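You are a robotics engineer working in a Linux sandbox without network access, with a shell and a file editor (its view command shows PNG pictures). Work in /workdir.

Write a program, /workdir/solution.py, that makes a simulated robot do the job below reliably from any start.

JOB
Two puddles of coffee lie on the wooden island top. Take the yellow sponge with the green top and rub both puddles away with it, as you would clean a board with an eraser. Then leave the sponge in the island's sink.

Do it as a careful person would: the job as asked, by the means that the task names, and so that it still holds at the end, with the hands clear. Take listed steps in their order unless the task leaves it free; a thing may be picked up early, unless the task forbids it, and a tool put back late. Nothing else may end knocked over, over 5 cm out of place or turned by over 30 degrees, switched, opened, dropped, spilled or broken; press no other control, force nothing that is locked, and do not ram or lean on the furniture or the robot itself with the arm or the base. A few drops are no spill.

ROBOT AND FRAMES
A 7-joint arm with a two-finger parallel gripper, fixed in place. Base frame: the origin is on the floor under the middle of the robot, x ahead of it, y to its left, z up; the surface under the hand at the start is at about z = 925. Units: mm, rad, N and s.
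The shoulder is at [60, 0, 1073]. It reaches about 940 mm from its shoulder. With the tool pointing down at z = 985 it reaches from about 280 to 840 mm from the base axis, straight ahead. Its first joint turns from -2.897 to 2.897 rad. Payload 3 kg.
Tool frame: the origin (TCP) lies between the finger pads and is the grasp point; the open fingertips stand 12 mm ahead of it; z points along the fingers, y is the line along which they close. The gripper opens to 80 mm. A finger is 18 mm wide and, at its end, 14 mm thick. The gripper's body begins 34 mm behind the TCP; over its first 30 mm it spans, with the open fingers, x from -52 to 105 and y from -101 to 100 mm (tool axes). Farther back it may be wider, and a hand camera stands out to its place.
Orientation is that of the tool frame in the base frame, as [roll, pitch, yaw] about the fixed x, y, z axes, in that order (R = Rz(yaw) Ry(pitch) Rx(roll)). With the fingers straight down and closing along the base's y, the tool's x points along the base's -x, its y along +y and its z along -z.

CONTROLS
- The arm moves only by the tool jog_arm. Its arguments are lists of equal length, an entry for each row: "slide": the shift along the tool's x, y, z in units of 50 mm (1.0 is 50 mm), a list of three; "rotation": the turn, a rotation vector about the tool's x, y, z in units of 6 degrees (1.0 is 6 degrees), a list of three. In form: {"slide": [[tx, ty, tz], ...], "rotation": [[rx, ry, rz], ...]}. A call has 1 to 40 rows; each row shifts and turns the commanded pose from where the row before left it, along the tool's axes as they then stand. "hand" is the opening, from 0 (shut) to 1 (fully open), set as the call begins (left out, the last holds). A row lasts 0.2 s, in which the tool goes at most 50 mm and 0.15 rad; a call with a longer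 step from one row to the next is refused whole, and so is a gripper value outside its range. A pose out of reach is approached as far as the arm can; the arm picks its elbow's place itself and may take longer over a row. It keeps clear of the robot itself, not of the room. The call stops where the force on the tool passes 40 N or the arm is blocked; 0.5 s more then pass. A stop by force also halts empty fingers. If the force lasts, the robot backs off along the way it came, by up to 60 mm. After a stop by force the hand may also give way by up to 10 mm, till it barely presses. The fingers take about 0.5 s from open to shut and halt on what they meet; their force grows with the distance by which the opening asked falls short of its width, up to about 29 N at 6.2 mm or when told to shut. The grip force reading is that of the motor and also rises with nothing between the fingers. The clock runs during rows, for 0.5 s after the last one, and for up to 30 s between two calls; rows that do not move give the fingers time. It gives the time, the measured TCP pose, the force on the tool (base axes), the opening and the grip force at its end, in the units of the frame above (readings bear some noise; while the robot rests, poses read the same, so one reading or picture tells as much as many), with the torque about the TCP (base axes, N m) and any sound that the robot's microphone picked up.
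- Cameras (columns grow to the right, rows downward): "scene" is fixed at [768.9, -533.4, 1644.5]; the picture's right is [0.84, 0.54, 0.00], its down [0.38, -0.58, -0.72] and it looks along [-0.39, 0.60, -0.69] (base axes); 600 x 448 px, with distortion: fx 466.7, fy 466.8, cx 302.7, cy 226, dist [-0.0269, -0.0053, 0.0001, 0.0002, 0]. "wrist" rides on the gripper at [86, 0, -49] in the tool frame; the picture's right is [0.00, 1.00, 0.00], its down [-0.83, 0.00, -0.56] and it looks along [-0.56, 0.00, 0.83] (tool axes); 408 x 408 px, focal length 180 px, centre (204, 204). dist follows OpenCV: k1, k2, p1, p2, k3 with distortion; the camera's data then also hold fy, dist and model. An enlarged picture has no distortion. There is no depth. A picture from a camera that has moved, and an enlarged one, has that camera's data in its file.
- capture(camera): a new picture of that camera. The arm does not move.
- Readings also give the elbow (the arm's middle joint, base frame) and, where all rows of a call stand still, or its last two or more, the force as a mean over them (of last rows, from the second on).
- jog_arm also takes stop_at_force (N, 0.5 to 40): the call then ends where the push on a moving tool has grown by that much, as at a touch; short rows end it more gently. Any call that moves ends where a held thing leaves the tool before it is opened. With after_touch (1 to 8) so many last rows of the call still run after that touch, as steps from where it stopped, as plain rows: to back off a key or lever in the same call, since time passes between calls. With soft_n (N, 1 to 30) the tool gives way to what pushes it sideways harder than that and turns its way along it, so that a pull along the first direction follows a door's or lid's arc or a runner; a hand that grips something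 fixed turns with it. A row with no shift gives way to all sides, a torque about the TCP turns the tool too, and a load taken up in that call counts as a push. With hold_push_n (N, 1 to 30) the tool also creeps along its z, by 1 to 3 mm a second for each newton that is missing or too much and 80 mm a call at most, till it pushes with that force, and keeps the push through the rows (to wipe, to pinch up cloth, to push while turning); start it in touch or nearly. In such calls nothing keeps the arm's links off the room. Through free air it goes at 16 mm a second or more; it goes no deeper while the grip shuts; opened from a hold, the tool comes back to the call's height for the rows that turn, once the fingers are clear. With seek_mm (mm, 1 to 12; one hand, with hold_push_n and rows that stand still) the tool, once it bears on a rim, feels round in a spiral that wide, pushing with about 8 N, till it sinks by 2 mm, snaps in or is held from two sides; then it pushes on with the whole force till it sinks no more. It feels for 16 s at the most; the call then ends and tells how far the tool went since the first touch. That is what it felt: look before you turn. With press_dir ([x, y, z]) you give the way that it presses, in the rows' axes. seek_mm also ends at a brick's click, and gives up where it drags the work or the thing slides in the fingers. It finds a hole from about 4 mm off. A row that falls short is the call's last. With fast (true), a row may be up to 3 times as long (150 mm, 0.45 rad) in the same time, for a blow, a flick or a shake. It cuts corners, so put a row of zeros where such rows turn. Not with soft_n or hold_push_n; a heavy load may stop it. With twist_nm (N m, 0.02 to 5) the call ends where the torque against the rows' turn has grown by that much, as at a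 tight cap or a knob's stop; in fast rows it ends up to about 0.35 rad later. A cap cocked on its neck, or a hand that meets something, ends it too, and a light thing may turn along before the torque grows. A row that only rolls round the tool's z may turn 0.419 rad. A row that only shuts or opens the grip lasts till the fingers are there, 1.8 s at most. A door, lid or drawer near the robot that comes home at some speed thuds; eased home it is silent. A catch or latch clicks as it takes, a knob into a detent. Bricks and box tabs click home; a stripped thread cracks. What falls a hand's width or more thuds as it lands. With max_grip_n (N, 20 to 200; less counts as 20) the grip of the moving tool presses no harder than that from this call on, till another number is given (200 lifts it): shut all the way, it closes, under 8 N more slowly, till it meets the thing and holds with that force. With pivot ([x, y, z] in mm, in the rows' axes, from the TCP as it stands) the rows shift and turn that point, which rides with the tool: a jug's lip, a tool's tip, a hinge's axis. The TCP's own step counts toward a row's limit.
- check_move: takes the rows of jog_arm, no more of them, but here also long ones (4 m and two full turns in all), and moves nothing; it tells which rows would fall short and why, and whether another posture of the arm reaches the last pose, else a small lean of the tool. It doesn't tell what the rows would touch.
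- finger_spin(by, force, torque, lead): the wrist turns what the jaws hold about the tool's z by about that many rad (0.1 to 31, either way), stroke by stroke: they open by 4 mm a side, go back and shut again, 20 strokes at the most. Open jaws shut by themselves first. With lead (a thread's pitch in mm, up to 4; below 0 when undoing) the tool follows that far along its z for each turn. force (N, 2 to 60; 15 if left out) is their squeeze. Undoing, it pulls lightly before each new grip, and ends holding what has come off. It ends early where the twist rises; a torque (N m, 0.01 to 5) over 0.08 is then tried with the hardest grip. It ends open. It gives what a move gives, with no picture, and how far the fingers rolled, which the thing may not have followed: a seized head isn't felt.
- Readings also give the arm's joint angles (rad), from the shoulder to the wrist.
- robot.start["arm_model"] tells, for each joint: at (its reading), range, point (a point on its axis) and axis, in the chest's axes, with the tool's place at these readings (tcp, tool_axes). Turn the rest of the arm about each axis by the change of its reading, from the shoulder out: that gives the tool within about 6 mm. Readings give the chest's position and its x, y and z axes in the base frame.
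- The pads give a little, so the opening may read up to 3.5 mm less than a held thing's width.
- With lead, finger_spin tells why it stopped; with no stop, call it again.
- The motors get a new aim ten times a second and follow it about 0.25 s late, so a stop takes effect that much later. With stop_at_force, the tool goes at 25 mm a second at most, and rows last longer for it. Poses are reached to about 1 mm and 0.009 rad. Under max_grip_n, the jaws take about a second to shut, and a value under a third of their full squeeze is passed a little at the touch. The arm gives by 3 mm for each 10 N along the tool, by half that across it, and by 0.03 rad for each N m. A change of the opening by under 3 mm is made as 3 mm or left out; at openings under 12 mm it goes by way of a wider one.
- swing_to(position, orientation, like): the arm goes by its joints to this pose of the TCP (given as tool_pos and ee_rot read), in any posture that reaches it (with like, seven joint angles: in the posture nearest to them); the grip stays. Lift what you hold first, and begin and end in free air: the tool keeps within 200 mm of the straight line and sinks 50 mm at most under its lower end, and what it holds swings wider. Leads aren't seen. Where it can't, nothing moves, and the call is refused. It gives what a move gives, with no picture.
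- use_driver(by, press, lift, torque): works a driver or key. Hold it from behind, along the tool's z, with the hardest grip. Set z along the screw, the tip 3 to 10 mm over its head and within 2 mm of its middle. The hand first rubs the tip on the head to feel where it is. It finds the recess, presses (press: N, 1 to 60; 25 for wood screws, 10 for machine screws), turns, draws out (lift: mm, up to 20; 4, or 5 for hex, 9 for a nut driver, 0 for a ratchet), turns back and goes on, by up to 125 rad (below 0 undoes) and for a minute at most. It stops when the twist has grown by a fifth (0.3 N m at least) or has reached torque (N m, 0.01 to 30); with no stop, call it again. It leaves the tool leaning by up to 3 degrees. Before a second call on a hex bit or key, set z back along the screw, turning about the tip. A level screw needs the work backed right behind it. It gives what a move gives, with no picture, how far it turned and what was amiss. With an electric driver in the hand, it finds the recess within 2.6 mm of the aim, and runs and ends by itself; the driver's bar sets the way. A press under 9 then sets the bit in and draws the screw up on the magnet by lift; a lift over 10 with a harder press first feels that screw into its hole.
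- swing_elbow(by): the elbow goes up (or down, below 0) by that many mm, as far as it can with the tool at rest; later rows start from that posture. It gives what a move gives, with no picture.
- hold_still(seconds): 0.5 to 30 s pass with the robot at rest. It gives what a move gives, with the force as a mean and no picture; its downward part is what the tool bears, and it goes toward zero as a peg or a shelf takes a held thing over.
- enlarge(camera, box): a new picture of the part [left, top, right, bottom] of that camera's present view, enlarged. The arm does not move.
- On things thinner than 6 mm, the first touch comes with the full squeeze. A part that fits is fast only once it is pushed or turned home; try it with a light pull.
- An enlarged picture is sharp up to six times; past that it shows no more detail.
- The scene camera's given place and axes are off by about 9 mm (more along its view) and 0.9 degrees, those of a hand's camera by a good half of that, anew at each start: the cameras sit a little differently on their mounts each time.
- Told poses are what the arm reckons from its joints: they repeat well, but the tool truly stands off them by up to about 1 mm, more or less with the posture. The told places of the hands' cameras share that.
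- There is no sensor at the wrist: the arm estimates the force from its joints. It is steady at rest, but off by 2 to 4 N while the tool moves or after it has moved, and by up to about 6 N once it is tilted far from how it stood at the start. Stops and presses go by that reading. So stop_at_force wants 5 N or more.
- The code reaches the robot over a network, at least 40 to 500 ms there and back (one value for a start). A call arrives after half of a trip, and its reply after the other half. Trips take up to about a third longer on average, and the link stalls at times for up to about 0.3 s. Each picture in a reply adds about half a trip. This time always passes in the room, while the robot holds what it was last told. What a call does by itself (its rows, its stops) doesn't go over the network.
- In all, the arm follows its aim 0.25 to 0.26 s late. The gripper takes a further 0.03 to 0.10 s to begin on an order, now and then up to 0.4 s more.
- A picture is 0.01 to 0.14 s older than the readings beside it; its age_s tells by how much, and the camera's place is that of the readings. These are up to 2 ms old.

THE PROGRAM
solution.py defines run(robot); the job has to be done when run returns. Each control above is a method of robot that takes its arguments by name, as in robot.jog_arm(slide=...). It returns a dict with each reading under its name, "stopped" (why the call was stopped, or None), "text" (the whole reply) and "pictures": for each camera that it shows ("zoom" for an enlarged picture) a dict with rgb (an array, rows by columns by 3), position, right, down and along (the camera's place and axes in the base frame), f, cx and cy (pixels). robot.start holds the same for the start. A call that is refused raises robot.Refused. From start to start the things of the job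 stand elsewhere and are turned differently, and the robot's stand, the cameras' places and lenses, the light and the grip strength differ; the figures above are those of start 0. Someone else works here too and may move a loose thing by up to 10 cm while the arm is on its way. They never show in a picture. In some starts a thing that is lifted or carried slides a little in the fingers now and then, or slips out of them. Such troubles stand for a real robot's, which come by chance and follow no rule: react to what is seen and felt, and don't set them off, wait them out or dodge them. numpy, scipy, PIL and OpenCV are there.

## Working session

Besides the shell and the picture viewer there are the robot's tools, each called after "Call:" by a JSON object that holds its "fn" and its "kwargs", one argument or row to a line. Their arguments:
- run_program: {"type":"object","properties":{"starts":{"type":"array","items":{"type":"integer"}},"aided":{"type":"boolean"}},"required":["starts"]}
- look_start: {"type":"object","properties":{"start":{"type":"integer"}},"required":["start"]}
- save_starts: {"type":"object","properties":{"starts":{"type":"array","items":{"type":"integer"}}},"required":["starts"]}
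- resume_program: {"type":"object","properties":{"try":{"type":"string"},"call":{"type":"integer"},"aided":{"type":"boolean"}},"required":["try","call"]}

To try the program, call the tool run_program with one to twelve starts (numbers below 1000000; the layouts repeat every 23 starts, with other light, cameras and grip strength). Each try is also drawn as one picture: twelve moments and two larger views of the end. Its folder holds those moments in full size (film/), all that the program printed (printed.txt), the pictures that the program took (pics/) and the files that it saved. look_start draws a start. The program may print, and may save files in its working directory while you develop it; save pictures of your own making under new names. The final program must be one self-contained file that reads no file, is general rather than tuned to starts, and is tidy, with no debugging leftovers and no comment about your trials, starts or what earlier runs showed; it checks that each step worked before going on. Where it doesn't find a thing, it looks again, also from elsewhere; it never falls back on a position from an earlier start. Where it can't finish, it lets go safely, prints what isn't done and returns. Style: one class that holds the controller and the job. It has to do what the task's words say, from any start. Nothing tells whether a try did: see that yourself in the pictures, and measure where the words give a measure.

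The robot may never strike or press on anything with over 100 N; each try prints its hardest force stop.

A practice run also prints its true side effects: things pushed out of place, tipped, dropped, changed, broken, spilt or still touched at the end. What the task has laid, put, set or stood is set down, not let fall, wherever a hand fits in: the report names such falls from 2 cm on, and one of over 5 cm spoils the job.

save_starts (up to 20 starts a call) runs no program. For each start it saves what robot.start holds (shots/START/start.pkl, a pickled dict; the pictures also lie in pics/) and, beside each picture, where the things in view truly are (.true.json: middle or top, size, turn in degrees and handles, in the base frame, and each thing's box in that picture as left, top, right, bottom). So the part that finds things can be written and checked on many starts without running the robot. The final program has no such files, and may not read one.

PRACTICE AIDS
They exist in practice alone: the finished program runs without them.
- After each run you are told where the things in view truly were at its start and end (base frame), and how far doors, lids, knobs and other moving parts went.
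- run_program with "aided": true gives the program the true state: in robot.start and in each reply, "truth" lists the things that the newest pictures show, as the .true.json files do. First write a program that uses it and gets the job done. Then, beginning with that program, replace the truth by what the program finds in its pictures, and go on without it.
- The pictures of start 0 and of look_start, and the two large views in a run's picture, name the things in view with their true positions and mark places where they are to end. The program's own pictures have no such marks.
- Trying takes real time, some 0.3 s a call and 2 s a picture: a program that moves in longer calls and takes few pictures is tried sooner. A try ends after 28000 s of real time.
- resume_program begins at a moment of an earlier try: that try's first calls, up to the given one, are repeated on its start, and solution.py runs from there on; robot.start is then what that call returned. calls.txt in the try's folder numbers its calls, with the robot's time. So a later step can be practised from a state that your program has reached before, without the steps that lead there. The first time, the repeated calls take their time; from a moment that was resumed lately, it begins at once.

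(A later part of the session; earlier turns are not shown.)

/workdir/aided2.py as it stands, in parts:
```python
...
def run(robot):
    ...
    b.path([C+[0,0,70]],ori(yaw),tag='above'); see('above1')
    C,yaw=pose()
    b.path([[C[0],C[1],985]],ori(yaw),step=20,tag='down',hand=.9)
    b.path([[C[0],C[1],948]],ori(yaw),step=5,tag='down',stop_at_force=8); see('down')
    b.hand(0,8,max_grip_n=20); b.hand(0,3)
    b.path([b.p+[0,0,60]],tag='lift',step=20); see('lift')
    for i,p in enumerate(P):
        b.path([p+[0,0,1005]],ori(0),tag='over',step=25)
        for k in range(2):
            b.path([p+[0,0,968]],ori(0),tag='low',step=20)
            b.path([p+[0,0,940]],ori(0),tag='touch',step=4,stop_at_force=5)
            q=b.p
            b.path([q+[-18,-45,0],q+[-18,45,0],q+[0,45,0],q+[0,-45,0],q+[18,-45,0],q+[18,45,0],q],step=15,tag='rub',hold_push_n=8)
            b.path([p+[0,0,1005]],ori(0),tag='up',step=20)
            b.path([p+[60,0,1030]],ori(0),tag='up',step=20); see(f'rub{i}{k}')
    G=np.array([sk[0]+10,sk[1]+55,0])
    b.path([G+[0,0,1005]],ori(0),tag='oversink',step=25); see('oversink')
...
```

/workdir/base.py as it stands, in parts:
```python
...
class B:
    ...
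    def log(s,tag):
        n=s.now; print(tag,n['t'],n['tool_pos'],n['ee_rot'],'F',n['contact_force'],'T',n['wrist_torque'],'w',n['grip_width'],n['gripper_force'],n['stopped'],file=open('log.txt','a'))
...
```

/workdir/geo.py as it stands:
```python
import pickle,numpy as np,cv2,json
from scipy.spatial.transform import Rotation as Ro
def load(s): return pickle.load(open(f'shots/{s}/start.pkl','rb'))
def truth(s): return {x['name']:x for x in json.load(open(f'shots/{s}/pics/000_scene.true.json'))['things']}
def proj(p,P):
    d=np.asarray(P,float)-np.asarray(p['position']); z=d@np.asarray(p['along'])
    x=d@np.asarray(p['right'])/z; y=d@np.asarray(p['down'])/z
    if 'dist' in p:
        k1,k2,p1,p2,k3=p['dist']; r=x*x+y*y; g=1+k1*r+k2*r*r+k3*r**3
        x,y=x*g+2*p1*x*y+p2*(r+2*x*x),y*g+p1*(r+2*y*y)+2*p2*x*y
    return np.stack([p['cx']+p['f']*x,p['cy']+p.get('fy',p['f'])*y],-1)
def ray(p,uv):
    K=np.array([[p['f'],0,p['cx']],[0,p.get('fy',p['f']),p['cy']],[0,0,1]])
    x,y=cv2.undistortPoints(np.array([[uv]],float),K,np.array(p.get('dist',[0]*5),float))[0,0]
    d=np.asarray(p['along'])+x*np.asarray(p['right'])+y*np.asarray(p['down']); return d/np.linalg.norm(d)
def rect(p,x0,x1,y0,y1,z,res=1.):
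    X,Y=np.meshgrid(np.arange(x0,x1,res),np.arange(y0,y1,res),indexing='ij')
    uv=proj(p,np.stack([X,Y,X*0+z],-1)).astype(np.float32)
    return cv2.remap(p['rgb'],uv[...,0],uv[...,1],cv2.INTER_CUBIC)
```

View /workdir/pics/t.png

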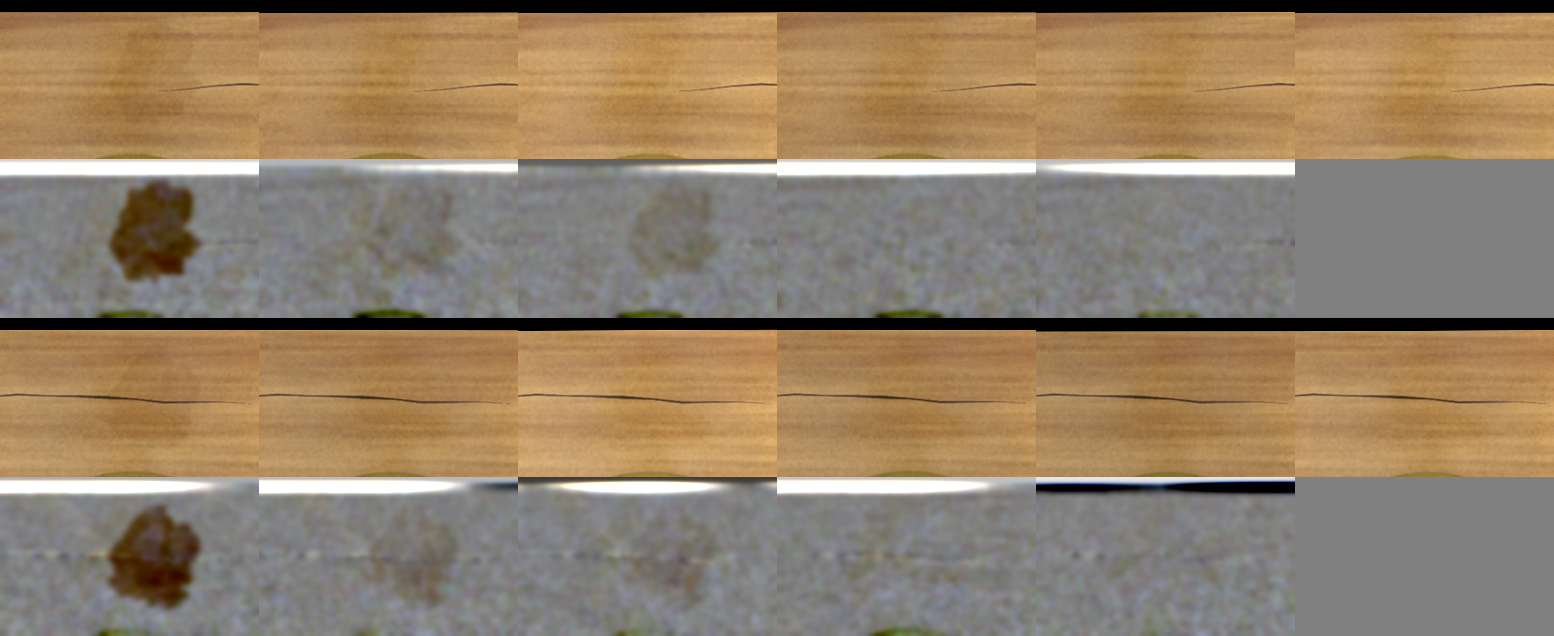

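```bash
cd /workdir; sed 's/for k in range(2):/for k in range(1):/' aided2.py > solution.py
```

```text
(no output)
```

Call:
{"fn": "run_program", "kwargs": {
  "starts": [25,26,27,29,30,33,35,36,40,41,42,45],
  "aided": true
}}

```text
start 25: the program ran to its end; ended at 74 s after 46 calls; force stops 0; side effects: none; picture: runs/006_start25/film.png
truly, at the start (base frame, mm): sponge middle [628.0, 260.0, 941.0]; island sink top [608.0, -205.0, 741.0], turned 0.0 degrees; spoilt apple middle [729.0, 165.0, 946.0], turned 0.0 degrees
truly, at the end (base frame, mm): sponge middle [619.0, -150.0, 757.0]; island sink top [608.0, -205.0, 741.0], turned 0.0 degrees; island tap middle [847.0, -300.0, 1026.0], turned to -0.0 degrees (shut 0.0, open 60.0); hand soap dispenser middle [895.0, -100.0, 1009.0], turned 0.0 degrees; wire caddy middle [895.0, -127.0, 964.0], turned 0.0 degrees; spoilt apple middle [729.0, 165.0, 946.0], turned 0.0 degrees; dishwasher tablet dish middle [930.0, 120.0, 937.0], turned 0.0 degrees; dish soap dispenser middle [930.0, -430.0, 1010.0], turned 0.0 degrees; soap saucer middle [930.0, -430.0, 937.0], turned 0.0 degrees
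truly, parts that move: dishwasher program dial turns from 0 (shut) to 240 (open) degrees: 0 at the start, 0 to 0 on the way, 0 at the end; nutcracker lever turns from 0 (shut) to 70 (open) degrees: 0 at the start, 0 to 0 on the way, 0 at the end; island tap turns from 0 (shut) to 60 (open) degrees: -0 at the start, -0 to -0 on the way, -0 at the end; sink cupboard left door turns from 0 (shut) to 105 (open) degrees: 0 at the start, 0 to 0 on the way, 0 at the end; sink cupboard right door turns from 0 (shut) to 105 (open) degrees: 0 at the start, 0 to 0 on the way, 0 at the end

start 26: the program ran to its end; ended at 84 s after 46 calls; force stops 0; side effects: none; picture: runs/006_start26/film.png
truly, at the start (base frame, mm): sponge middle [527.0, 135.0, 941.0]; island sink top [608.0, -155.0, 741.0], turned 0.0 degrees
truly, at the end (base frame, mm): sponge middle [619.0, -100.0, 757.0]; island sink top [608.0, -155.0, 741.0], turned 0.0 degrees; island tap middle [847.0, -250.0, 1026.0], turned to -0.0 degrees (shut 0.0, open 60.0); hand soap dispenser middle [895.0, -50.0, 1009.0], turned 0.0 degrees; wire caddy middle [895.0, -77.0, 964.0], turned 0.0 degrees; hand soap dispenser pump middle [886.0, -50.0, 1121.0], slid to -0.0 (shut 0.0, open 13.0); spoilt apple middle [729.0, 215.0, 946.0], turned 0.0 degrees; dishwasher tablet middle [930.0, 160.0, 938.0], turned 0.0 degrees; dishwasher tablet dish middle [930.0, 170.0, 937.0], turned 0.0 degrees; dish soap dispenser middle [930.0, -380.0, 1010.0], turned 0.0 degrees; dishwasher tablet middle [930.0, 180.0, 938.0], turned 0.0 degrees; soap saucer middle [930.0, -380.0, 937.0], turned 0.0 degrees; dish soap dispenser pump middle [921.0, -380.0, 1122.0], slid to -0.0 (shut 0.0, open 13.0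)
truly, parts that move: nutcracker lever turns from 0 (shut) to 70 (open) degrees: 0 at the start, 0 to 0 on the way, 0 at the end; hand soap dispenser pump slides from 0 (shut) to 13 (open) mm: -0 at the start, -0 to -0 on the way, -0 at the end; island tap turns from 0 (shut) to 60 (open) degrees: -0 at the start, -0 to -0 on the way, -0 at the end; dish soap dispenser pump slides from 0 (shut) to 13 (open) mm: -0 at the start, -0 to -0 on the way, -0 at the end; sink cupboard left door turns from 0 (shut) to 105 (open) degrees: 0 at the start, 0 to 0 on the way, 0 at the end; sink cupboard right door turns from 0 (shut) to 105 (open) degrees: 0 at the start, 0 to 0 on the way, 0 at the end

start 27: the program ran to its end; ended at 80 s after 46 calls; force stops 0; side effects: none; picture: runs/006_start27/film.png
truly, at the start (base frame, mm): sponge middle [633.0, 114.0, 941.0]; island sink top [608.0, -205.0, 741.0], turned 0.0 degrees; spoilt apple middle [729.0, 165.0, 946.0], turned 0.0 degrees
truly, at the end (base frame, mm): sponge middle [617.0, -151.0, 757.0]; island sink top [608.0, -205.0, 741.0], turned 0.0 degrees; island tap middle [847.0, -300.0, 1026.0], turned to -0.0 degrees (shut 0.0, open 60.0); hand soap dispenser middle [895.0, -100.0, 1009.0], turned 0.0 degrees; wire caddy middle [895.0, -127.0, 964.0], turned 0.0 degrees; hand soap dispenser pump middle [886.0, -100.0, 1121.0], slid to -0.0 (shut 0.0, open 13.0); spoilt apple middle [729.0, 165.0, 946.0], turned 0.0 degrees; dishwasher tablet middle [930.0, 110.0, 938.0], turned 0.0 degrees; dish soap dispenser middle [930.0, -430.0, 1010.0], turned 0.0 degrees; dishwasher tablet dish middle [930.0, 120.0, 937.0], turned 0.0 degrees; soap saucer middle [930.0, -430.0,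 937.0], turned 0.0 degrees; dishwasher tablet middle [930.0, 130.0, 938.0], turned 0.0 degrees
truly, parts that move: nutcracker lever turns from 0 (shut) to 70 (open) degrees: 0 at the start, 0 to 0 on the way, 0 at the end; hand soap dispenser pump slides from 0 (shut) to 13 (open) mm: -0 at the start, -0 to -0 on the way, -0 at the end; island tap turns from 0 (shut) to 60 (open) degrees: -0 at the start, -0 to -0 on the way, -0 at the end

start 29: the program ran to its end; ended at 75 s after 46 calls; force stops 0; side effects: none; picture: runs/006_start29/film.png
truly, at the start (base frame, mm): sponge middle [635.0, 238.0, 941.0]; island sink top [608.0, -105.0, 741.0], turned 0.0 degrees
truly, at the end (base frame, mm): sponge middle [618.0, -50.0, 757.0]; island sink top [608.0, -105.0, 741.0], turned 0.0 degrees; island tap middle [847.0, -200.0, 1026.0], turned to -0.0 degrees (shut 0.0, open 60.0); hand soap dispenser middle [895.0, 0.0, 1009.0], turned 0.0 degrees; wire caddy middle [895.0, -27.0, 964.0], turned 0.0 degrees; spoilt apple middle [729.0, 265.0, 946.0], turned 0.0 degrees; dish soap dispenser middle [930.0, -330.0, 1010.0], turned 0.0 degrees; dishwasher tablet dish middle [930.0, 220.0, 937.0], turned 0.0 degrees; soap saucer middle [930.0, -330.0, 937.0], turned 0.0 degrees
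truly, parts that move: nutcracker lever turns from 0 (shut) to 70 (open) degrees: 0 at the start, 0 to 0 on the way, 0 at the end; island tap turns from 0 (shut) to 60 (open) degrees: -0 at the start, -0 to -0 on the way, -0 at the end

start 30: the program ran to its end; ended at 84 s after 46 calls; force stops 0; side effects: none; picture: runs/006_start30/film.png
truly, at the start (base frame, mm): sponge middle [624.0, 177.0, 941.0]; island sink top [608.0, -105.0, 741.0], turned 0.0 degrees; spoilt apple middle [729.0, 265.0, 946.0], turned 0.0 degrees
truly, at the end (base frame, mm): sponge middle [617.0, -48.0, 757.0]; island sink top [608.0, -105.0, 741.0], turned 0.0 degrees; island tap middle [847.0, -200.0, 1026.0], turned to -0.0 degrees (shut 0.0, open 60.0); hand soap dispenser middle [895.0, 0.0, 1009.0], turned 0.0 degrees; wire caddy middle [895.0, -27.0, 964.0], turned 0.0 degrees; hand soap dispenser pump middle [886.0, 0.0, 1121.0], slid to -0.0 (shut 0.0, open 13.0); spoilt apple middle [729.0, 265.0, 946.0], turned 0.0 degrees; dishwasher tablet middle [930.0, 210.0, 938.0], turned 0.0 degrees; dish soap dispenser middle [930.0, -330.0, 1010.0], turned 0.0 degrees; dishwasher tablet dish middle [930.0, 220.0, 937.0], turned 0.0 degrees; soap saucer middle [930.0, -330.0, 937.0], turned 0.0 degrees; dishwasher tablet middle [930.0, 230.0, 938.0], turned 0.0 degrees
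truly, parts that move: nutcracker lever turns from 0 (shut) to 70 (open) degrees: 0 at the start, 0 to 0 on the way, 0 at the end; hand soap dispenser pump slides from 0 (shut) to 13 (open) mm: -0 at the start, -0 to -0 on the way, -0 at the end; island tap turns from 0 (shut) to 60 (open) degrees: -0 at the start, -0 to -0 on the way, -0 at the end

start 33: the program ran to its end; ended at 90 s after 46 calls; force stops 0; side effects: none; picture: runs/006_start33/film.png
truly, at the start (base frame, mm): sponge middle [571.0, 225.0, 941.0]; island sink top [558.0, -105.0, 741.0], turned 0.0 degrees
truly, at the end (base frame, mm): sponge middle [568.0, -50.0, 757.0]; island sink top [558.0, -105.0, 741.0], turned 0.0 degrees; island tap middle [797.0, -200.0, 1026.0], turned to -0.0 degrees (shut 0.0, open 60.0); hand soap dispenser middle [845.0, 0.0, 1009.0], turned 0.0 degrees; wire caddy middle [845.0, -27.0, 964.0], turned 0.0 degrees; hand soap dispenser pump middle [836.0, 0.0, 1121.0], slid to -0.0 (shut 0.0, open 13.0); spoilt apple middle [679.0, 265.0, 946.0], turned 0.0 degrees; dishwasher tablet middle [880.0, 210.0, 938.0], turned 0.0 degrees; dishwasher tablet dish middle [880.0, 220.0, 937.0], turned 0.0 degrees; soap saucer middle [880.0, -330.0, 937.0], turned 0.0 degrees; dishwasher tablet middle [880.0, 230.0, 938.0], turned 0.0 degrees
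truly, parts that move: island tap turns from 0 (shut) to 60 (open) degrees: -0 at the start, -0 to -0 on the way, -0 at the end; hand soap dispenser pump slides from 0 (shut) to 13 (open) mm: -0 at the start, -0 to -0 on the way, -0 at the end; nutcracker lever turns from 0 (shut) to 70 (open) degrees: 0 at the start, 0 to 0 on the way, 0 at the end

start 35: the program ran to its end; ended at 73 s after 46 calls; force stops 0; side effects: none; picture: runs/006_start35/film.png
truly, at the start (base frame, mm): sponge middle [393.0, 151.0, 941.0]; island sink top [558.0, -155.0, 741.0], turned 0.0 degrees; island tap middle [797.0, -250.0, 1026.0], turned to -0.0 degrees (shut 0.0, open 60.0); hand soap dispenser pump middle [836.0, -50.0, 1121.0], slid to -0.0 (shut 0.0, open 13.0)
truly, at the end (base frame, mm): sponge middle [567.0, -101.0, 757.0]; island sink top [558.0, -155.0, 741.0], turned 0.0 degrees; hand soap dispenser middle [845.0, -50.0, 1009.0], turned 0.0 degrees; wire caddy middle [845.0, -77.0, 964.0], turned 0.0 degrees; hand soap dispenser pump middle [836.0, -50.0, 1121.0], slid to -0.0 (shut 0.0, open 13.0); spoilt apple middle [679.0, 215.0, 946.0], turned 0.0 degrees; dishwasher tablet dish middle [880.0, 170.0, 937.0], turned 0.0 degrees; dishwasher tablet middle [880.0, 180.0, 938.0], turned 0.0 degrees; soap saucer middle [880.0, -380.0, 937.0], turned 0.0 degrees
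truly, parts that move: island tap turns from 0 (shut) to 60 (open) degrees: -0 at the start, -0 to -0 on the way, -0 at the end; hand soap dispenser pump slides from 0 (shut) to 13 (open) mm: -0 at the start, -0 to -0 on the way, -0 at the end; nutcracker lever turns from 0 (shut) to 70 (open) degrees: 0 at the start, 0 to 0 on the way, 0 at the end

start 36: the program ran to its end; ended at 74 s after 46 calls; force stops 0; side effects: none; picture: runs/006_start36/film.png
truly, at the start (base frame, mm): sponge middle [642.0, 158.0, 941.0]; island sink top [608.0, -155.0, 741.0], turned 0.0 degrees; island tap middle [847.0, -250.0, 1026.0], turned to -0.0 degrees (shut 0.0, open 60.0); hand soap dispenser pump middle [886.0, -50.0, 1121.0], slid to -0.0 (shut 0.0, open 13.0)
truly, at the end (base frame, mm): sponge middle [617.0, -99.0, 757.0]; island sink top [608.0, -155.0, 741.0], turned 0.0 degrees; island tap middle [847.0, -250.0, 1026.0], turned to -0.0 degrees (shut 0.0, open 60.0); hand soap dispenser middle [895.0, -50.0, 1009.0], turned 0.0 degrees; wire caddy middle [895.0, -77.0, 964.0], turned 0.0 degrees; hand soap dispenser pump middle [886.0, -50.0, 1121.0], slid to -0.0 (shut 0.0, open 13.0); spoilt apple middle [729.0, 215.0, 946.0], turned 0.0 degrees; dishwasher tablet dish middle [930.0, 170.0, 937.0], turned 0.0 degrees; soap saucer middle [930.0, -380.0, 937.0], turned 0.0 degrees
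truly, parts that move: island tap turns from 0 (shut) to 60 (open) degrees: -0 at the start, -0 to -0 on the way, -0 at the end; hand soap dispenser pump slides from 0 (shut) to 13 (open) mm: -0 at the start, -0 to -0 on the way, -0 at the end; dishwasher program dial turns from 0 (shut) to 240 (open) degrees: 0 at the start, 0 to 0 on the way, 0 at the end; nutcracker lever turns from 0 (shut) to 70 (open) degrees: 0 at the start, 0 to 0 on the way, 0 at the end; sink cupboard left door turns from 0 (shut) to 105 (open) degrees: 0 at the start, 0 to 0 on the way, 0 at the end; sink cupboard right door turns from 0 (shut) to 105 (open) degrees: 0 at the start, 0 to 0 on the way, 0 at the end

start 40: the program ran to its end; ended at 70 s after 46 calls; force stops 0; side effects: none; picture: runs/006_start40/film.png
truly, at the start (base frame, mm): sponge middle [553.0, 143.0, 941.0]; island sink top [658.0, -155.0, 741.0], turned 0.0 degrees
truly, at the end (base frame, mm): sponge middle [670.0, -100.0, 757.0]; island sink top [658.0, -155.0, 741.0], turned 0.0 degrees; hand soap dispenser middle [945.0, -50.0, 1009.0], turned 0.0 degrees; wire caddy middle [945.0, -77.0, 964.0], turned 0.0 degrees; hand soap dispenser pump middle [936.0, -50.0, 1121.0], slid to -0.0 (shut 0.0, open 13.0); spoilt apple middle [779.0, 215.0, 946.0], turned 0.0 degrees; dishwasher tablet middle [980.0, 160.0, 938.0], turned 0.0 degrees; dishwasher tablet dish middle [980.0, 170.0, 937.0], turned 0.0 degrees; dish soap dispenser middle [980.0, -380.0, 1010.0], turned 0.0 degrees; dishwasher tablet middle [980.0, 180.0, 938.0], turned 0.0 degrees; soap saucer middle [980.0, -380.0, 937.0], turned 0.0 degrees
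truly, parts that move: nutcracker lever turns from 0 (shut) to 70 (open) degrees: 0 at the start, 0 to 0 on the way, 0 at the end; hand soap dispenser pump slides from 0 (shut) to 13 (open) mm: -0 at the start, -0 to -0 on the way, -0 at the end

start 41: the program ran to its end; ended at 80 s after 46 calls; force stops 0; side effects: none; picture: runs/006_start41/film.png
truly, at the start (base frame, mm): sponge middle [622.0, 145.0, 941.0]; island sink top [608.0, -155.0, 741.0], turned 0.0 degrees
truly, at the end (base frame, mm): sponge middle [619.0, -99.0, 757.0]; island sink top [608.0, -155.0, 741.0], turned 0.0 degrees; island tap middle [847.0, -250.0, 1026.0], turned to -0.0 degrees (shut 0.0, open 60.0); hand soap dispenser middle [895.0, -50.0, 1009.0], turned 0.0 degrees; wire caddy middle [895.0, -77.0, 964.0], turned 0.0 degrees; spoilt apple middle [729.0, 215.0, 946.0], turned 0.0 degrees; dishwasher tablet dish middle [930.0, 170.0, 937.0], turned 0.0 degrees; dish soap dispenser middle [930.0, -380.0, 1010.0], turned 0.0 degrees; soap saucer middle [930.0, -380.0, 937.0], turned 0.0 degrees
truly, parts that move: nutcracker lever turns from 0 (shut) to 70 (open) degrees: 0 at the start, 0 to 0 on the way, 0 at the end; island tap turns from 0 (shut) to 60 (open) degrees: -0 at the start, -0 to -0 on the way, -0 at the end

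start 42: the program ran to its end; ended at 83 s after 46 calls; force stops 0; side effects: none; picture: runs/006_start42/film.png
truly, at the start (base frame, mm): sponge middle [753.0, 118.0, 941.0]; island sink top [658.0, -155.0, 741.0], turned 0.0 degrees
truly, at the end (base frame, mm): sponge middle [668.0, -100.0, 757.0]; island sink top [658.0, -155.0, 741.0], turned 0.0 degrees; island tap middle [897.0, -250.0, 1026.0], turned to -0.0 degrees (shut 0.0, open 60.0); hand soap dispenser middle [945.0, -50.0, 1009.0], turned 0.0 degrees; wire caddy middle [945.0, -77.0, 964.0], turned 0.0 degrees; hand soap dispenser pump middle [936.0, -50.0, 1121.0], slid to -0.0 (shut 0.0, open 13.0); spoilt apple middle [779.0, 215.0, 946.0], turned 0.0 degrees; dishwasher tablet dish middle [980.0, 170.0, 937.0], turned 0.0 degrees; dish soap dispenser middle [980.0, -380.0, 1010.0], turned 0.0 degrees; soap saucer middle [980.0, -380.0, 937.0], turned 0.0 degrees
truly, parts that move: nutcracker lever turns from 0 (shut) to 70 (open) degrees: 0 at the start, 0 to 0 on the way, 0 at the end; hand soap dispenser pump slides from 0 (shut) to 13 (open) mm: -0 at the start, -0 to -0 on the way, -0 at the end; island tap turns from 0 (shut) to 60 (open) degrees: -0 at the start, -0 to -0 on the way, -0 at the end

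start 45: the program ran to its end; ended at 73 s after 46 calls; force stops 0; side effects: none; picture: runs/006_start45/film.png
truly, at the start (base frame, mm): sponge middle [674.0, 116.0, 941.0]; island sink top [558.0, -155.0, 741.0], turned 0.0 degrees
truly, at the end (base frame, mm): sponge middle [568.0, -99.0, 757.0]; island sink top [558.0, -155.0, 741.0], turned 0.0 degrees; island tap middle [797.0, -250.0, 1026.0], turned to -0.0 degrees (shut 0.0, open 60.0); hand soap dispenser middle [845.0, -50.0, 1009.0], turned 0.0 degrees; wire caddy middle [845.0, -77.0, 964.0], turned 0.0 degrees; hand soap dispenser pump middle [836.0, -50.0, 1121.0], slid to -0.0 (shut 0.0, open 13.0); spoilt apple middle [679.0, 215.0, 946.0], turned 0.0 degrees; dishwasher tablet middle [880.0, 160.0, 938.0], turned 0.0 degrees; dishwasher tablet dish middle [880.0, 170.0, 937.0], turned 0.0 degrees; dishwasher tablet middle [880.0, 180.0, 938.0], turned 0.0 degrees; soap saucer middle [880.0, -380.0, 937.0], turned 0.0 degrees
truly, parts that move: hand soap dispenser pump slides from 0 (shut) to 13 (open) mm: -0 at the start, -0 to -0 on the way, -0 at the end; island tap turns from 0 (shut) to 60 (open) degrees: -0 at the start, -0 to -0 on the way, -0 at the end
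```

```bash
cd /workdir; for d in runs/006_*; do echo $d $(grep -E "MOVED (surv|pud|above|down)" $d/log.txt) $(grep -E "left the" $d/log.txt | cut -c1-12) w: $(grep -E "^(lift|over|rub|insink)" $d/log.txt | sed -E 's/.* w ([0-9.]+) ([0-9.]+).*/\1/') z: $(grep -E "^(rub|touch)" $d/log.txt | sed -E 's/^[a-z]+ [0-9.]+ \[[^,]*, [^,]*, ([0-9.]+).*/\1/'); done
python3 - <<'E'
import glob,pickle,cv2,numpy as np
ims=[]
for d in sorted(glob.glob('runs/006_*')):
    st=[pickle.load(open(f'{d}/{n}.pkl','rb'))['pictures']['wrist']['rgb'] for n in('survey0','survey1','survey2')]
    ims.append(st[1][230:340,50:360])
ims=[cv2.resize(i,None,fx=1.6,fy=1.6,interpolation=cv2.INTER_CUBIC) for i in ims]
cv2.imwrite('pics/t.png',np.vstack([np.hstack(ims[i:i+3]) for i in range(0,12,3)])[...,::-1])
E
```

```text
runs/006_start25 w: 23.8 23.8 24.1 23.8 24.1 23.8 23.8 z: 948.7 943.8 947.8 943.9 763.7
runs/006_start26 w: 24.4 24.4 24.9 24.4 24.6 24.4 24.4 z: 948.1 943.7 947.4 943.8 764.8
runs/006_start27 w: 25.5 25.5 25.8 24.9 25.2 24.9 24.9 z: 949.3 944.3 949.1 944.4 765.5
runs/006_start29 w: 23.9 23.9 24.2 23.7 24.2 23.9 23.9 z: 947.7 943.7 949.2 943.2 764.8
runs/006_start30 w: 24.6 24.6 24.8 24.5 24.8 24.5 24.5 z: 947.2 943.9 947.3 943.7 762.6
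runs/006_start33 w: 38.4 23.9 23.9 23.9 23.9 23.9 23.9 z: 949.1 944.2 947.3 944.2 764.0
runs/006_start35 w: 29.0 25.6 25.8 25.4 25.8 25.4 25.4 z: 948.2 944.9 948.0 944.6 763.0
runs/006_start36 w: 25.6 25.6 25.9 25.6 25.9 25.0 25.0 z: 948.5 944.3 947.5 943.6 764.3
runs/006_start40 w: 25.9 25.9 26.2 25.9 26.2 25.9 25.9 z: 948.8 942.4 947.7 942.0 761.6
runs/006_start41 w: 25.5 25.2 25.8 25.2 25.8 25.2 25.2 z: 950.0 944.3 949.4 943.8 765.1
runs/006_start42 w: 23.9 23.9 24.1 23.8 24.1 23.8 23.8 z: 946.9 944.8 947.6 944.4 765.3
runs/006_start45 w: 24.8 24.8 25.4 24.8 25.4 24.8 24.8 z: 951.7 945.1 951.5 945.0 769.6
```

View /workdir/pics/t.png

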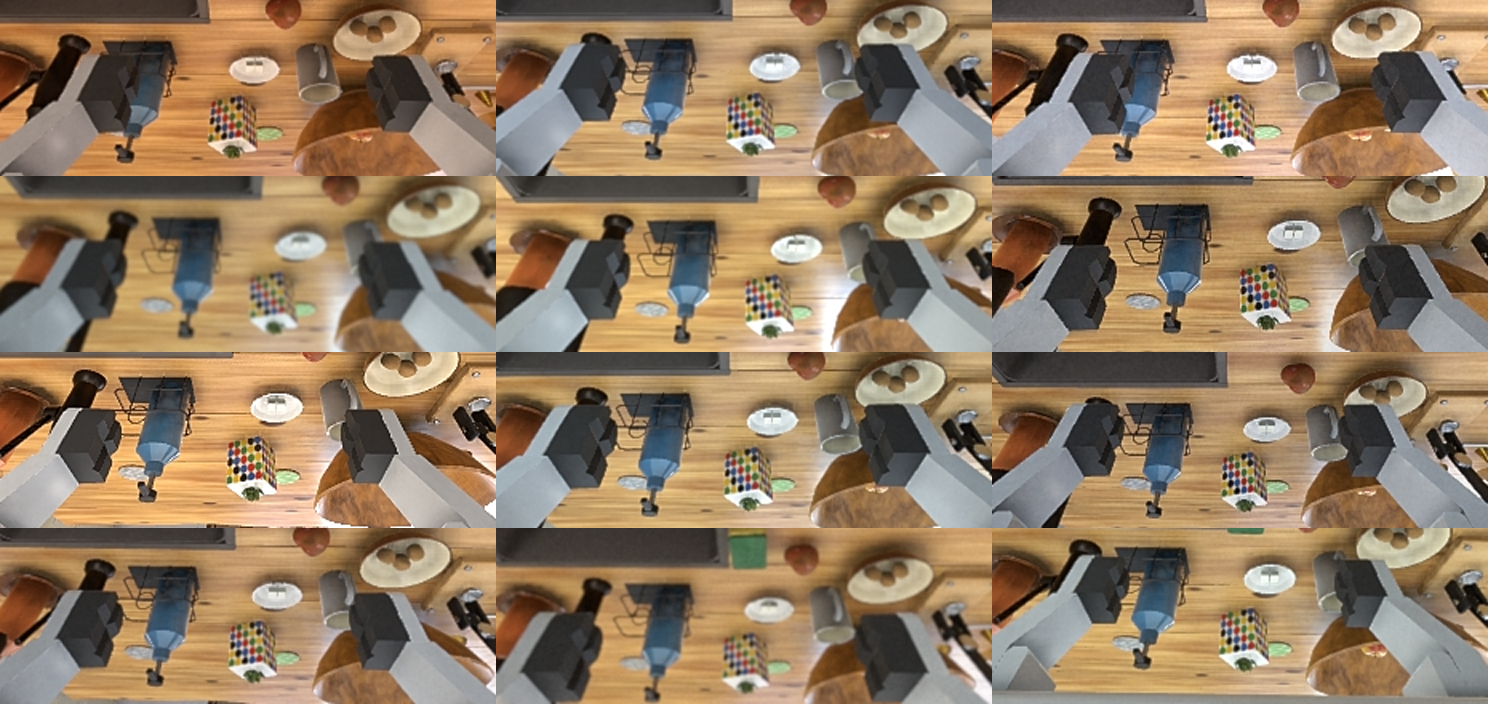

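```bash
cd /workdir; grep -E "^(down|hand|lift)" runs/006_start33/log.txt runs/006_start25/log.txt -h | cut -c1-130 | head -13; cat > stats.py <<'E'
from geo import *
import glob
np.set_printoptions(precision=2,suppress=True,linewidth=220)
def L(d,n):
    o=pickle.load(open(f'{d}/{n}.pkl','rb')); return o
def ch(px):
    l=np.log(px.astype(float)+4); return np.array([l[...,0]-l[...,1],l[...,1]-l[...,2],l[...,1]]).reshape(3,-1)
if __name__=='__main__':
  for d in sorted(glob.glob('runs/00[456]_*')):
    o=L(d,'above1'); T={x['name']:x for x in o['truth']}; sk=np.array(T['island sink']['top']); C=np.array(T['sponge']['centre'])
    p=L(d,'pud0')['pictures']['wrist']
    def at(p,P,r=2):
        u,v=proj(p,P).round().astype(int); return np.median(ch(p['rgb'][v-r:v+r+1,u-r:u+r+1]),1)
    s=d[-2:]
    wood=np.median(ch(rect(p,sk[0]-150,sk[0]-105,sk[1]+330,sk[1]+600,925,3)),1)
    dn=L(d,'down')['pictures']['wrist']
    col=dn['rgb'][150:260,204].astype(int); g=np.argmax(col[:,1]-col[:,0]>12)+150
    print(s,'wood',wood,'pud',at(p,[sk[0]-65,sk[1]+385,925])-wood,at(p,[sk[0]-65,sk[1]+567,925])-wood,'knot',at(p,[sk[0]-185,sk[1]+258,925])-wood,'grn',at(o['pictures']['wrist'],C+[0,0,16]),'yel',np.median(ch(dn['rgb'][g-18:g-8,190:220]),1),'sink',at(L(d,'survey0')['pictures']['wrist'],sk+[100,0,184]))
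E
python3 stats.py
```

```text
down 20.8 [571.2, 224.8, 985.4] [3.14, 0.005, -1.658] F [1.9, 0.2, 1.3] T [0.0, 0.2, 0.03] w 71.8 0.2 None
down 23.3 [570.8, 225.4, 947.0] [3.136, -0.003, -1.659] F [0.2, -0.2, 1.3] T [0.05, 0.04, -0.03] w 71.8 0.0 None
hand 28.6 [570.5, 225.4, 948.2] [3.138, -0.002, -1.659] F [1.2, 0.5, 1.0] T [-0.07, 0.22, -0.03] w 24.7 17.2 None
hand 30.1 [570.5, 225.4, 947.8] [3.138, -0.002, -1.659] F [1.3, 0.7, 1.9] T [-0.06, 0.21, -0.01] w 24.3 17.8 None
lift 32.2 [571.0, 225.3, 1007.4] [3.139, 0.0, -1.66] F [0.4, -0.2, -0.1] T [0.11, 0.16, -0.1] w 38.4 7.6 None
hand 83.3 [568.1, -49.0, 764.7] [-3.138, 0.0, -3.14] F [-0.1, 2.9, 3.0] T [-0.07, 0.1, 0.07] w 72.2 0.0 None
down 17.0 [627.6, 259.9, 985.3] [-3.141, 0.0, -1.543] F [0.6, 1.2, 0.6] T [-0.09, 0.16, -0.08] w 72.0 0.1 None
down 19.1 [627.8, 260.1, 947.7] [-3.14, -0.002, -1.552] F [-0.9, 0.6, -0.2] T [-0.02, -0.15, -0.12] w 72.0 0.1 None
hand 23.6 [627.8, 260.1, 948.5] [3.14, 0.002, -1.552] F [-1.1, 0.9, 1.4] T [-0.07, -0.15, 0.0] w 24.5 16.7 None
hand 24.8 [627.8, 260.1, 948.5] [3.14, 0.002, -1.552] F [-1.1, 1.0, 1.4] T [-0.1, -0.17, -0.01] w 24.5 17.3 None
lift 26.5 [627.5, 259.9, 1008.2] [3.141, 0.004, -1.552] F [0.7, 0.6, 0.5] T [-0.03, 0.05, -0.04] w 23.8 17.6 None
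hand 69.6 [617.8, -146.2, 763.3] [-3.14, -0.002, 3.141] F [0.5, 7.4, 4.0] T [-0.05, 0.12, -0.16] w 71.0 0.1 None
15 wood [0.26 0.4  4.93] pud [ 0.29 -0.03 -0.75] [ 0.47  0.58 -1.08] knot [ 0.01 -0.2  -0.43] grn [-0.5   0.36  4.42] yel [0.17 0.7  4.75] sink [0.06 0.05 4.13]
t8 wood [0.24 0.42 5.06] pud [ 0.28 -0.06 -0.76] [ 0.42  0.17 -1.02] knot [ 0.02 -0.23 -0.55] grn [-0.54  0.39  4.67] yel [0.19 0.78 4.82] sink [0.08 0.09 4.14]
24 wood [0.27 0.47 4.97] pud [ 0.2  -0.06 -0.64] [ 0.33  0.12 -0.86] knot [-0.03 -0.34 -0.55] grn [-0.51  0.39  4.49] yel [0.18 0.76 4.82] sink [0.1  0.09 4.04]
25 wood [0.38 0.54 4.98] pud [ 0.39  0.22 -0.92] [ 0.46  0.33 -1.09] knot [ 0.02 -0.28 -0.58] grn [-0.38  0.45  4.5 ] yel [0.3  0.85 4.93] sink [0.21 0.16 4.17]
26 wood [0.21 0.35 5.1 ] pud [ 0.29 -0.01 -0.74] [ 0.41  0.31 -1.04] knot [ 0.   -0.26 -0.6 ] grn [-0.56  0.3   4.58] yel [0.15 0.68 4.72] sink [0.03 0.   4.14]
27 wood [0.26 0.39 5.06] pud [ 0.22  0.28 -0.6 ] [ 0.42  0.32 -1.04] knot [ 0.01 -0.24 -0.6 ] grn [-0.54  0.32  4.57] yel [0.21 0.71 4.8 ] sink [0.07 0.   4.2 ]
29 wood [0.21 0.39 5.  ] pud [ 0.22  0.03 -0.69] [ 0.4   0.19 -1.  ] knot [-0.   -0.26 -0.65] grn [-0.53  0.32  4.54] yel [0.16 0.75 4.8 ] sink [0.04 0.06 4.03]
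30 wood [0.22 0.44 5.16] pud [ 0.3  -0.05 -0.84] [ 0.33  0.06 -0.91] knot [ 0.02 -0.25 -0.64] grn [-0.55  0.36  4.71] yel [0.14 0.74 4.82] sink [0.04 0.08 4.22]
33 wood [0.24 0.39 5.05] pud [ 0.21 -0.02 -0.64] [ 0.39  0.19 -1.02] knot [ 0.   -0.28 -0.57] grn [-0.54  0.33  4.58] yel [0.14 0.71 4.98] sink [0.05 0.04 4.09]
35 wood [0.29 0.45 4.98] pud [ 0.29 -0.03 -0.78] [ 0.42  0.23 -1.05] knot [-0.84  0.   -0.4 ] grn [-0.5   0.43  4.58] yel [0.19 0.75 4.84] sink [0.12 0.1  4.14]
36 wood [0.2  0.37 5.03] pud [ 0.27 -0.03 -0.74] [ 0.44  0.28 -1.12] knot [-0.01 -0.26 -0.57] grn [-0.59  0.34  4.54] yel [0.11 0.71 4.8 ] sink [0.03 0.03 4.16]
40 wood [0.22 0.35 5.14] pud [ 0.27 -0.07 -0.8 ] [ 0.44  0.36 -1.03] knot [-0.01 -0.25 -0.58] grn [-0.55  0.31  4.61] yel [0.15 0.68 4.79] sink [0.04 0.02 4.2 ]
41 wood [0.26 0.4  5.16] pud [ 0.28 -0.05 -0.85] [ 0.41  0.19 -1.02] knot [ 0.01 -0.24 -0.67] grn [-0.52  0.39  4.56] yel [0.21 0.76 4.73] sink [0.09 0.06 4.17]
42 wood [0.26 0.44 4.98] pud [ 0.28 -0.06 -0.77] [ 0.3   0.05 -0.82] knot [-0.02 -0.29 -0.53] grn [-0.5   0.38  4.51] yel [0.19 0.77 4.73] sink [0.09 0.11 4.03]
45 wood [0.22 0.43 5.07] pud [ 0.27 -0.02 -0.74] [ 0.41  0.38 -1.06] knot [ 0.02 -0.23 -0.59] grn [-0.56  0.36  4.6 ] yel [0.14 0.72 4.75] sink [0.03 0.06 4.22]
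```

```bash
cd /workdir; tail -9 runs/006_start25/log.txt | grep -v MOVED | cut -c1-140; cat > cal.py <<'E'
from stats import *
from scipy.optimize import least_squares
def chroma(rgb,s=.7):
    l=np.log(cv2.GaussianBlur(rgb.astype(np.float32),(0,0),s)+4); return l[...,0]-l[...,1],l[...,1]-l[...,2],l[...,1]
def pads(pics):
    m=np.max([cv2.GaussianBlur(p['rgb'],(0,0),.8).max(2) for p in pics],0)
    out=[]
    for u0,u1 in((70,185),(223,338)):
        w=m[240:345,u0:u1]
        lo=np.percentile(w,6); thr=lo+.4*(np.percentile(w,60)-lo)
        k=cv2.morphologyEx((w<thr).astype(np.uint8),cv2.MORPH_OPEN,cv2.getStructuringElement(cv2.MORPH_ELLIPSE,(11,11)))
        n,lab,st,c=cv2.connectedComponentsWithStats(k); i=1+np.argmax(st[1:,4]); out.append((c[i]+[u0,240]+.5,st[i,4]))
    return out
def truecal(d):
    obs=[]
    for n in('above0','above1','down','pud0'):
        o=L(d,n); p=o['pictures']['wrist']; T={x['name']:x for x in o['truth']}
        if n=='pud0': continue
        c=np.array(T['sponge']['corners']); e=max([c[1]-c[0],c[2]-c[1]],key=lambda v:np.hypot(*v[:2])); yaw=np.arctan2(e[1],e[0])
        a,b,g=chroma(p['rgb']); m=(a<-.2)&(b>.12)
        k,lab,st,_=cv2.connectedComponentsWithStats(m.astype(np.uint8)); i=1+np.argmax(st[1:,4])
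        h=cv2.convexHull(np.argwhere(lab==i)[:,::-1].astype(np.float32))[:,0]+.5
        obs.append((p,Ro.from_euler('xyz',o['now']['ee_rot']).as_matrix(),h,np.array(T['sponge']['centre']),yaw))
    ang=np.arange(24)*np.pi/12; D=np.c_[np.cos(ang),np.sin(ang)]
    t=np.arange(32)*np.pi/16+.01
    def res(x,Lx=45,Wy=30,r=7,z0=950,z1=956.5):
        out=[]
        for p,R,h,C,yaw in obs:
            q=np.c_[np.sign(np.cos(t))*(Lx-r)+r*np.cos(t),np.sign(np.sin(t))*(Wy-r)+r*np.sin(t)]@np.array([[np.cos(yaw),np.sin(yaw)],[-np.sin(yaw),np.cos(yaw)]])+C[:2]
            P=np.vstack([np.c_[q,q[:,0]*0+z] for z in(z0,z1)])
            pp=dict(p,position=p['position']+R@x[:3]); Q=Ro.from_rotvec(R@x[3:6]).as_matrix()
            for k in('right','down','along'): pp[k]=Q@p[k]
            out.append((proj(pp,P)@D.T).max(0)-(h@D.T).max(0)-.5)
        return np.r_[np.concatenate(out),x[3:6]/.006]
    r=least_squares(res,np.zeros(6),x_scale=[1,1,1,.01,.01,.01]); return r.x,np.sqrt(np.mean(r.fun**2))
if __name__=='__main__':
  for d in sorted(glob.glob('runs/00[456]_*')):
    os_=[L(d,f'survey{i}') for i in range(3)]; pics=[o['pictures']['wrist'] for o in os_]
    (l,al),(r,ar)=pads(pics); x,e=truecal(d)
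    o=os_[0]; p=pics[0]; R=Ro.from_euler('xyz',o['now']['ee_rot']).as_matrix(); c=R.T@(p['position']-o['now']['tool_pos'])
    Q=Ro.from_rotvec(x[3:]).as_matrix(); rl,rr=[Q@R.T@ray(p,q) for q in(l,r)]; c2=c+x[:3]
    # pad points on tool plane x=0
    pl,pr=[c2+q*(-c2[0]/q[0]) for q in(rl,rr)]
    print(d[-2:],l,r,al,ar,'shift',x[:3],np.degrees(x[3:]),round(e,2),'pads',pl,pr)
E
python3 cal.py
```

```text
oversink 61.8 [621.9, -150.5, 1003.3] [3.14, 0.0, -3.138] F [0.8, 0.9, -1.0] T [-0.13, 0.07, -0.21] w 23.8 17.9 None
insink 64.7 [617.3, -149.4, 799.2] [-3.141, 0.0, -3.138] F [0.8, 0.8, 1.4] T [0.02, 0.08, 0.0] w 23.8 17.1 None
touch 67.8 [618.5, -149.4, 763.7] [-3.141, 0.0, -3.138] F [0.5, 1.0, 3.1] T [-0.02, 0.13, -0.09] w 23.9 18.0 stopped in row 12: the force on
hand 69.6 [617.8, -146.2, 763.3] [-3.14, -0.002, 3.141] F [0.5, 7.4, 4.0] T [-0.05, 0.12, -0.16] w 71.0 0.1 None
out 71.3 [617.9, -153.6, 858.9] [3.14, 0.0, -3.141] F [0.9, 1.0, -1.3] T [-0.13, 0.03, -0.09] w 71.8 0.0 None
out 73.6 [618.3, -149.5, 1005.4] [3.14, -0.002, -3.141] F [-0.3, 0.4, -0.6] T [-0.01, -0.02, -0.11] w 71.8 0.0 None
15 [120.16 274.64] [293.35 275.06] 1176 1195 shift [-4.45  0.65 -2.81] [ 0.38 -0.49  0.22] 1.32 pads [  0.   -44.15   3.02] [ 0.   43.69  3.21]
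t8 [122.38 280.32] [280.33 281.14] 994 980 shift [  6.81   1.29 -10.2 ] [-0.16  0.28 -0.32] 1.05 pads [  0.   -43.82   3.53] [ 0.   45.17  3.2 ]
24 [109.44 300.97] [304.03 300.99] 1586 1652 shift [-4.64  0.68  7.07] [ 0.69 -0.01  0.39] 2.04 pads [  0.   -43.71   0.24] [ 0.   42.85  1.11]
25 [119.34 287.55] [298.6  287.84] 1314 1340 shift [ 4.86 -3.61 -8.12] [ 0.06 -2.43  0.18] 10.61 pads [  0.   -49.27  -7.44] [ 0.   44.49 -7.55]
26 [111.97 280.86] [293.1  280.75] 1356 1338 shift [-5.51  0.65 -0.43] [ 0.09 -0.12  0.15] 2.21 pads [  0.   -43.43   1.37] [ 0.   43.88  1.52]
27 [120.17 288.15] [308.98 286.78] 1429 1597 shift [-5.69 -4.61  2.17] [ 0.04 -0.53  0.17] 3.29 pads [  0.   -44.61  -0.24] [ 0.   43.12  0.37]
29 [109.71 294.13] [292.51 294.5 ] 1388 1359 shift [-1.18  1.56  3.51] [ 0.2   0.21 -0.39] 1.24 pads [  0.   -45.73   2.46] [ 0.   43.14  2.69]
30 [114.83 294.24] [298.96 293.53] 1384 1429 shift [-2.55 -2.27  4.31] [-0.14  0.45  0.04] 1.36 pads [  0.   -44.13   3.24] [ 0.   43.93  3.38]
33 [106.41 299.52] [300.38 298.54] 1653 1672 shift [-4.61  0.12  7.22] [ 0.1  -0.05  0.37] 2.81 pads [  0.   -44.8    1.87] [ 0.   43.77  2.2 ]
35 [106.74 288.04] [279.44 288.4 ] 1314 1198 shift [ 2.05  5.57 -3.66] [-0.18 -0.66 -0.57] 4.21 pads [  0.   -43.63  -0.91] [ 0.   44.43 -0.82]
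36 [104.71 288.56] [297.33 287.31] 1621 1550 shift [-10.28   2.03   4.98] [-0.25  0.05 -0.18] 1.51 pads [  0.   -41.66   0.58] [ 0.   43.39  1.08]
40 [114.9  284.27] [283.31 284.39] 1183 1129 shift [ 1.6   1.14 -3.17] [ 0.04 -0.25 -0.25] 1.9 pads [  0.   -44.04   1.17] [ 0.   42.94  1.31]
41 [107.51 292.79] [286.04 293.91] 1359 1276 shift [1.57 4.8  2.75] [ 0.4  -0.23  0.04] 1.4 pads [  0.   -43.97   2.71] [ 0.   44.68  2.84]
42 [ 92.91 310.53] [295.49 310.3 ] 1864 1712 shift [-2.38  3.9  11.98] [-0.07 -0.59 -0.2 ] 3.23 pads [  0.   -43.03   0.67] [ 0.   44.63  1.06]
45 [119.96 267.82] [279.25 270.02] 1014 985 shift [-1.84  1.38 -9.73] [ 0.12 -0.12 -0.28] 1.27 pads [  0.   -43.42   3.16] [ 0.   43.11  2.4 ]
```

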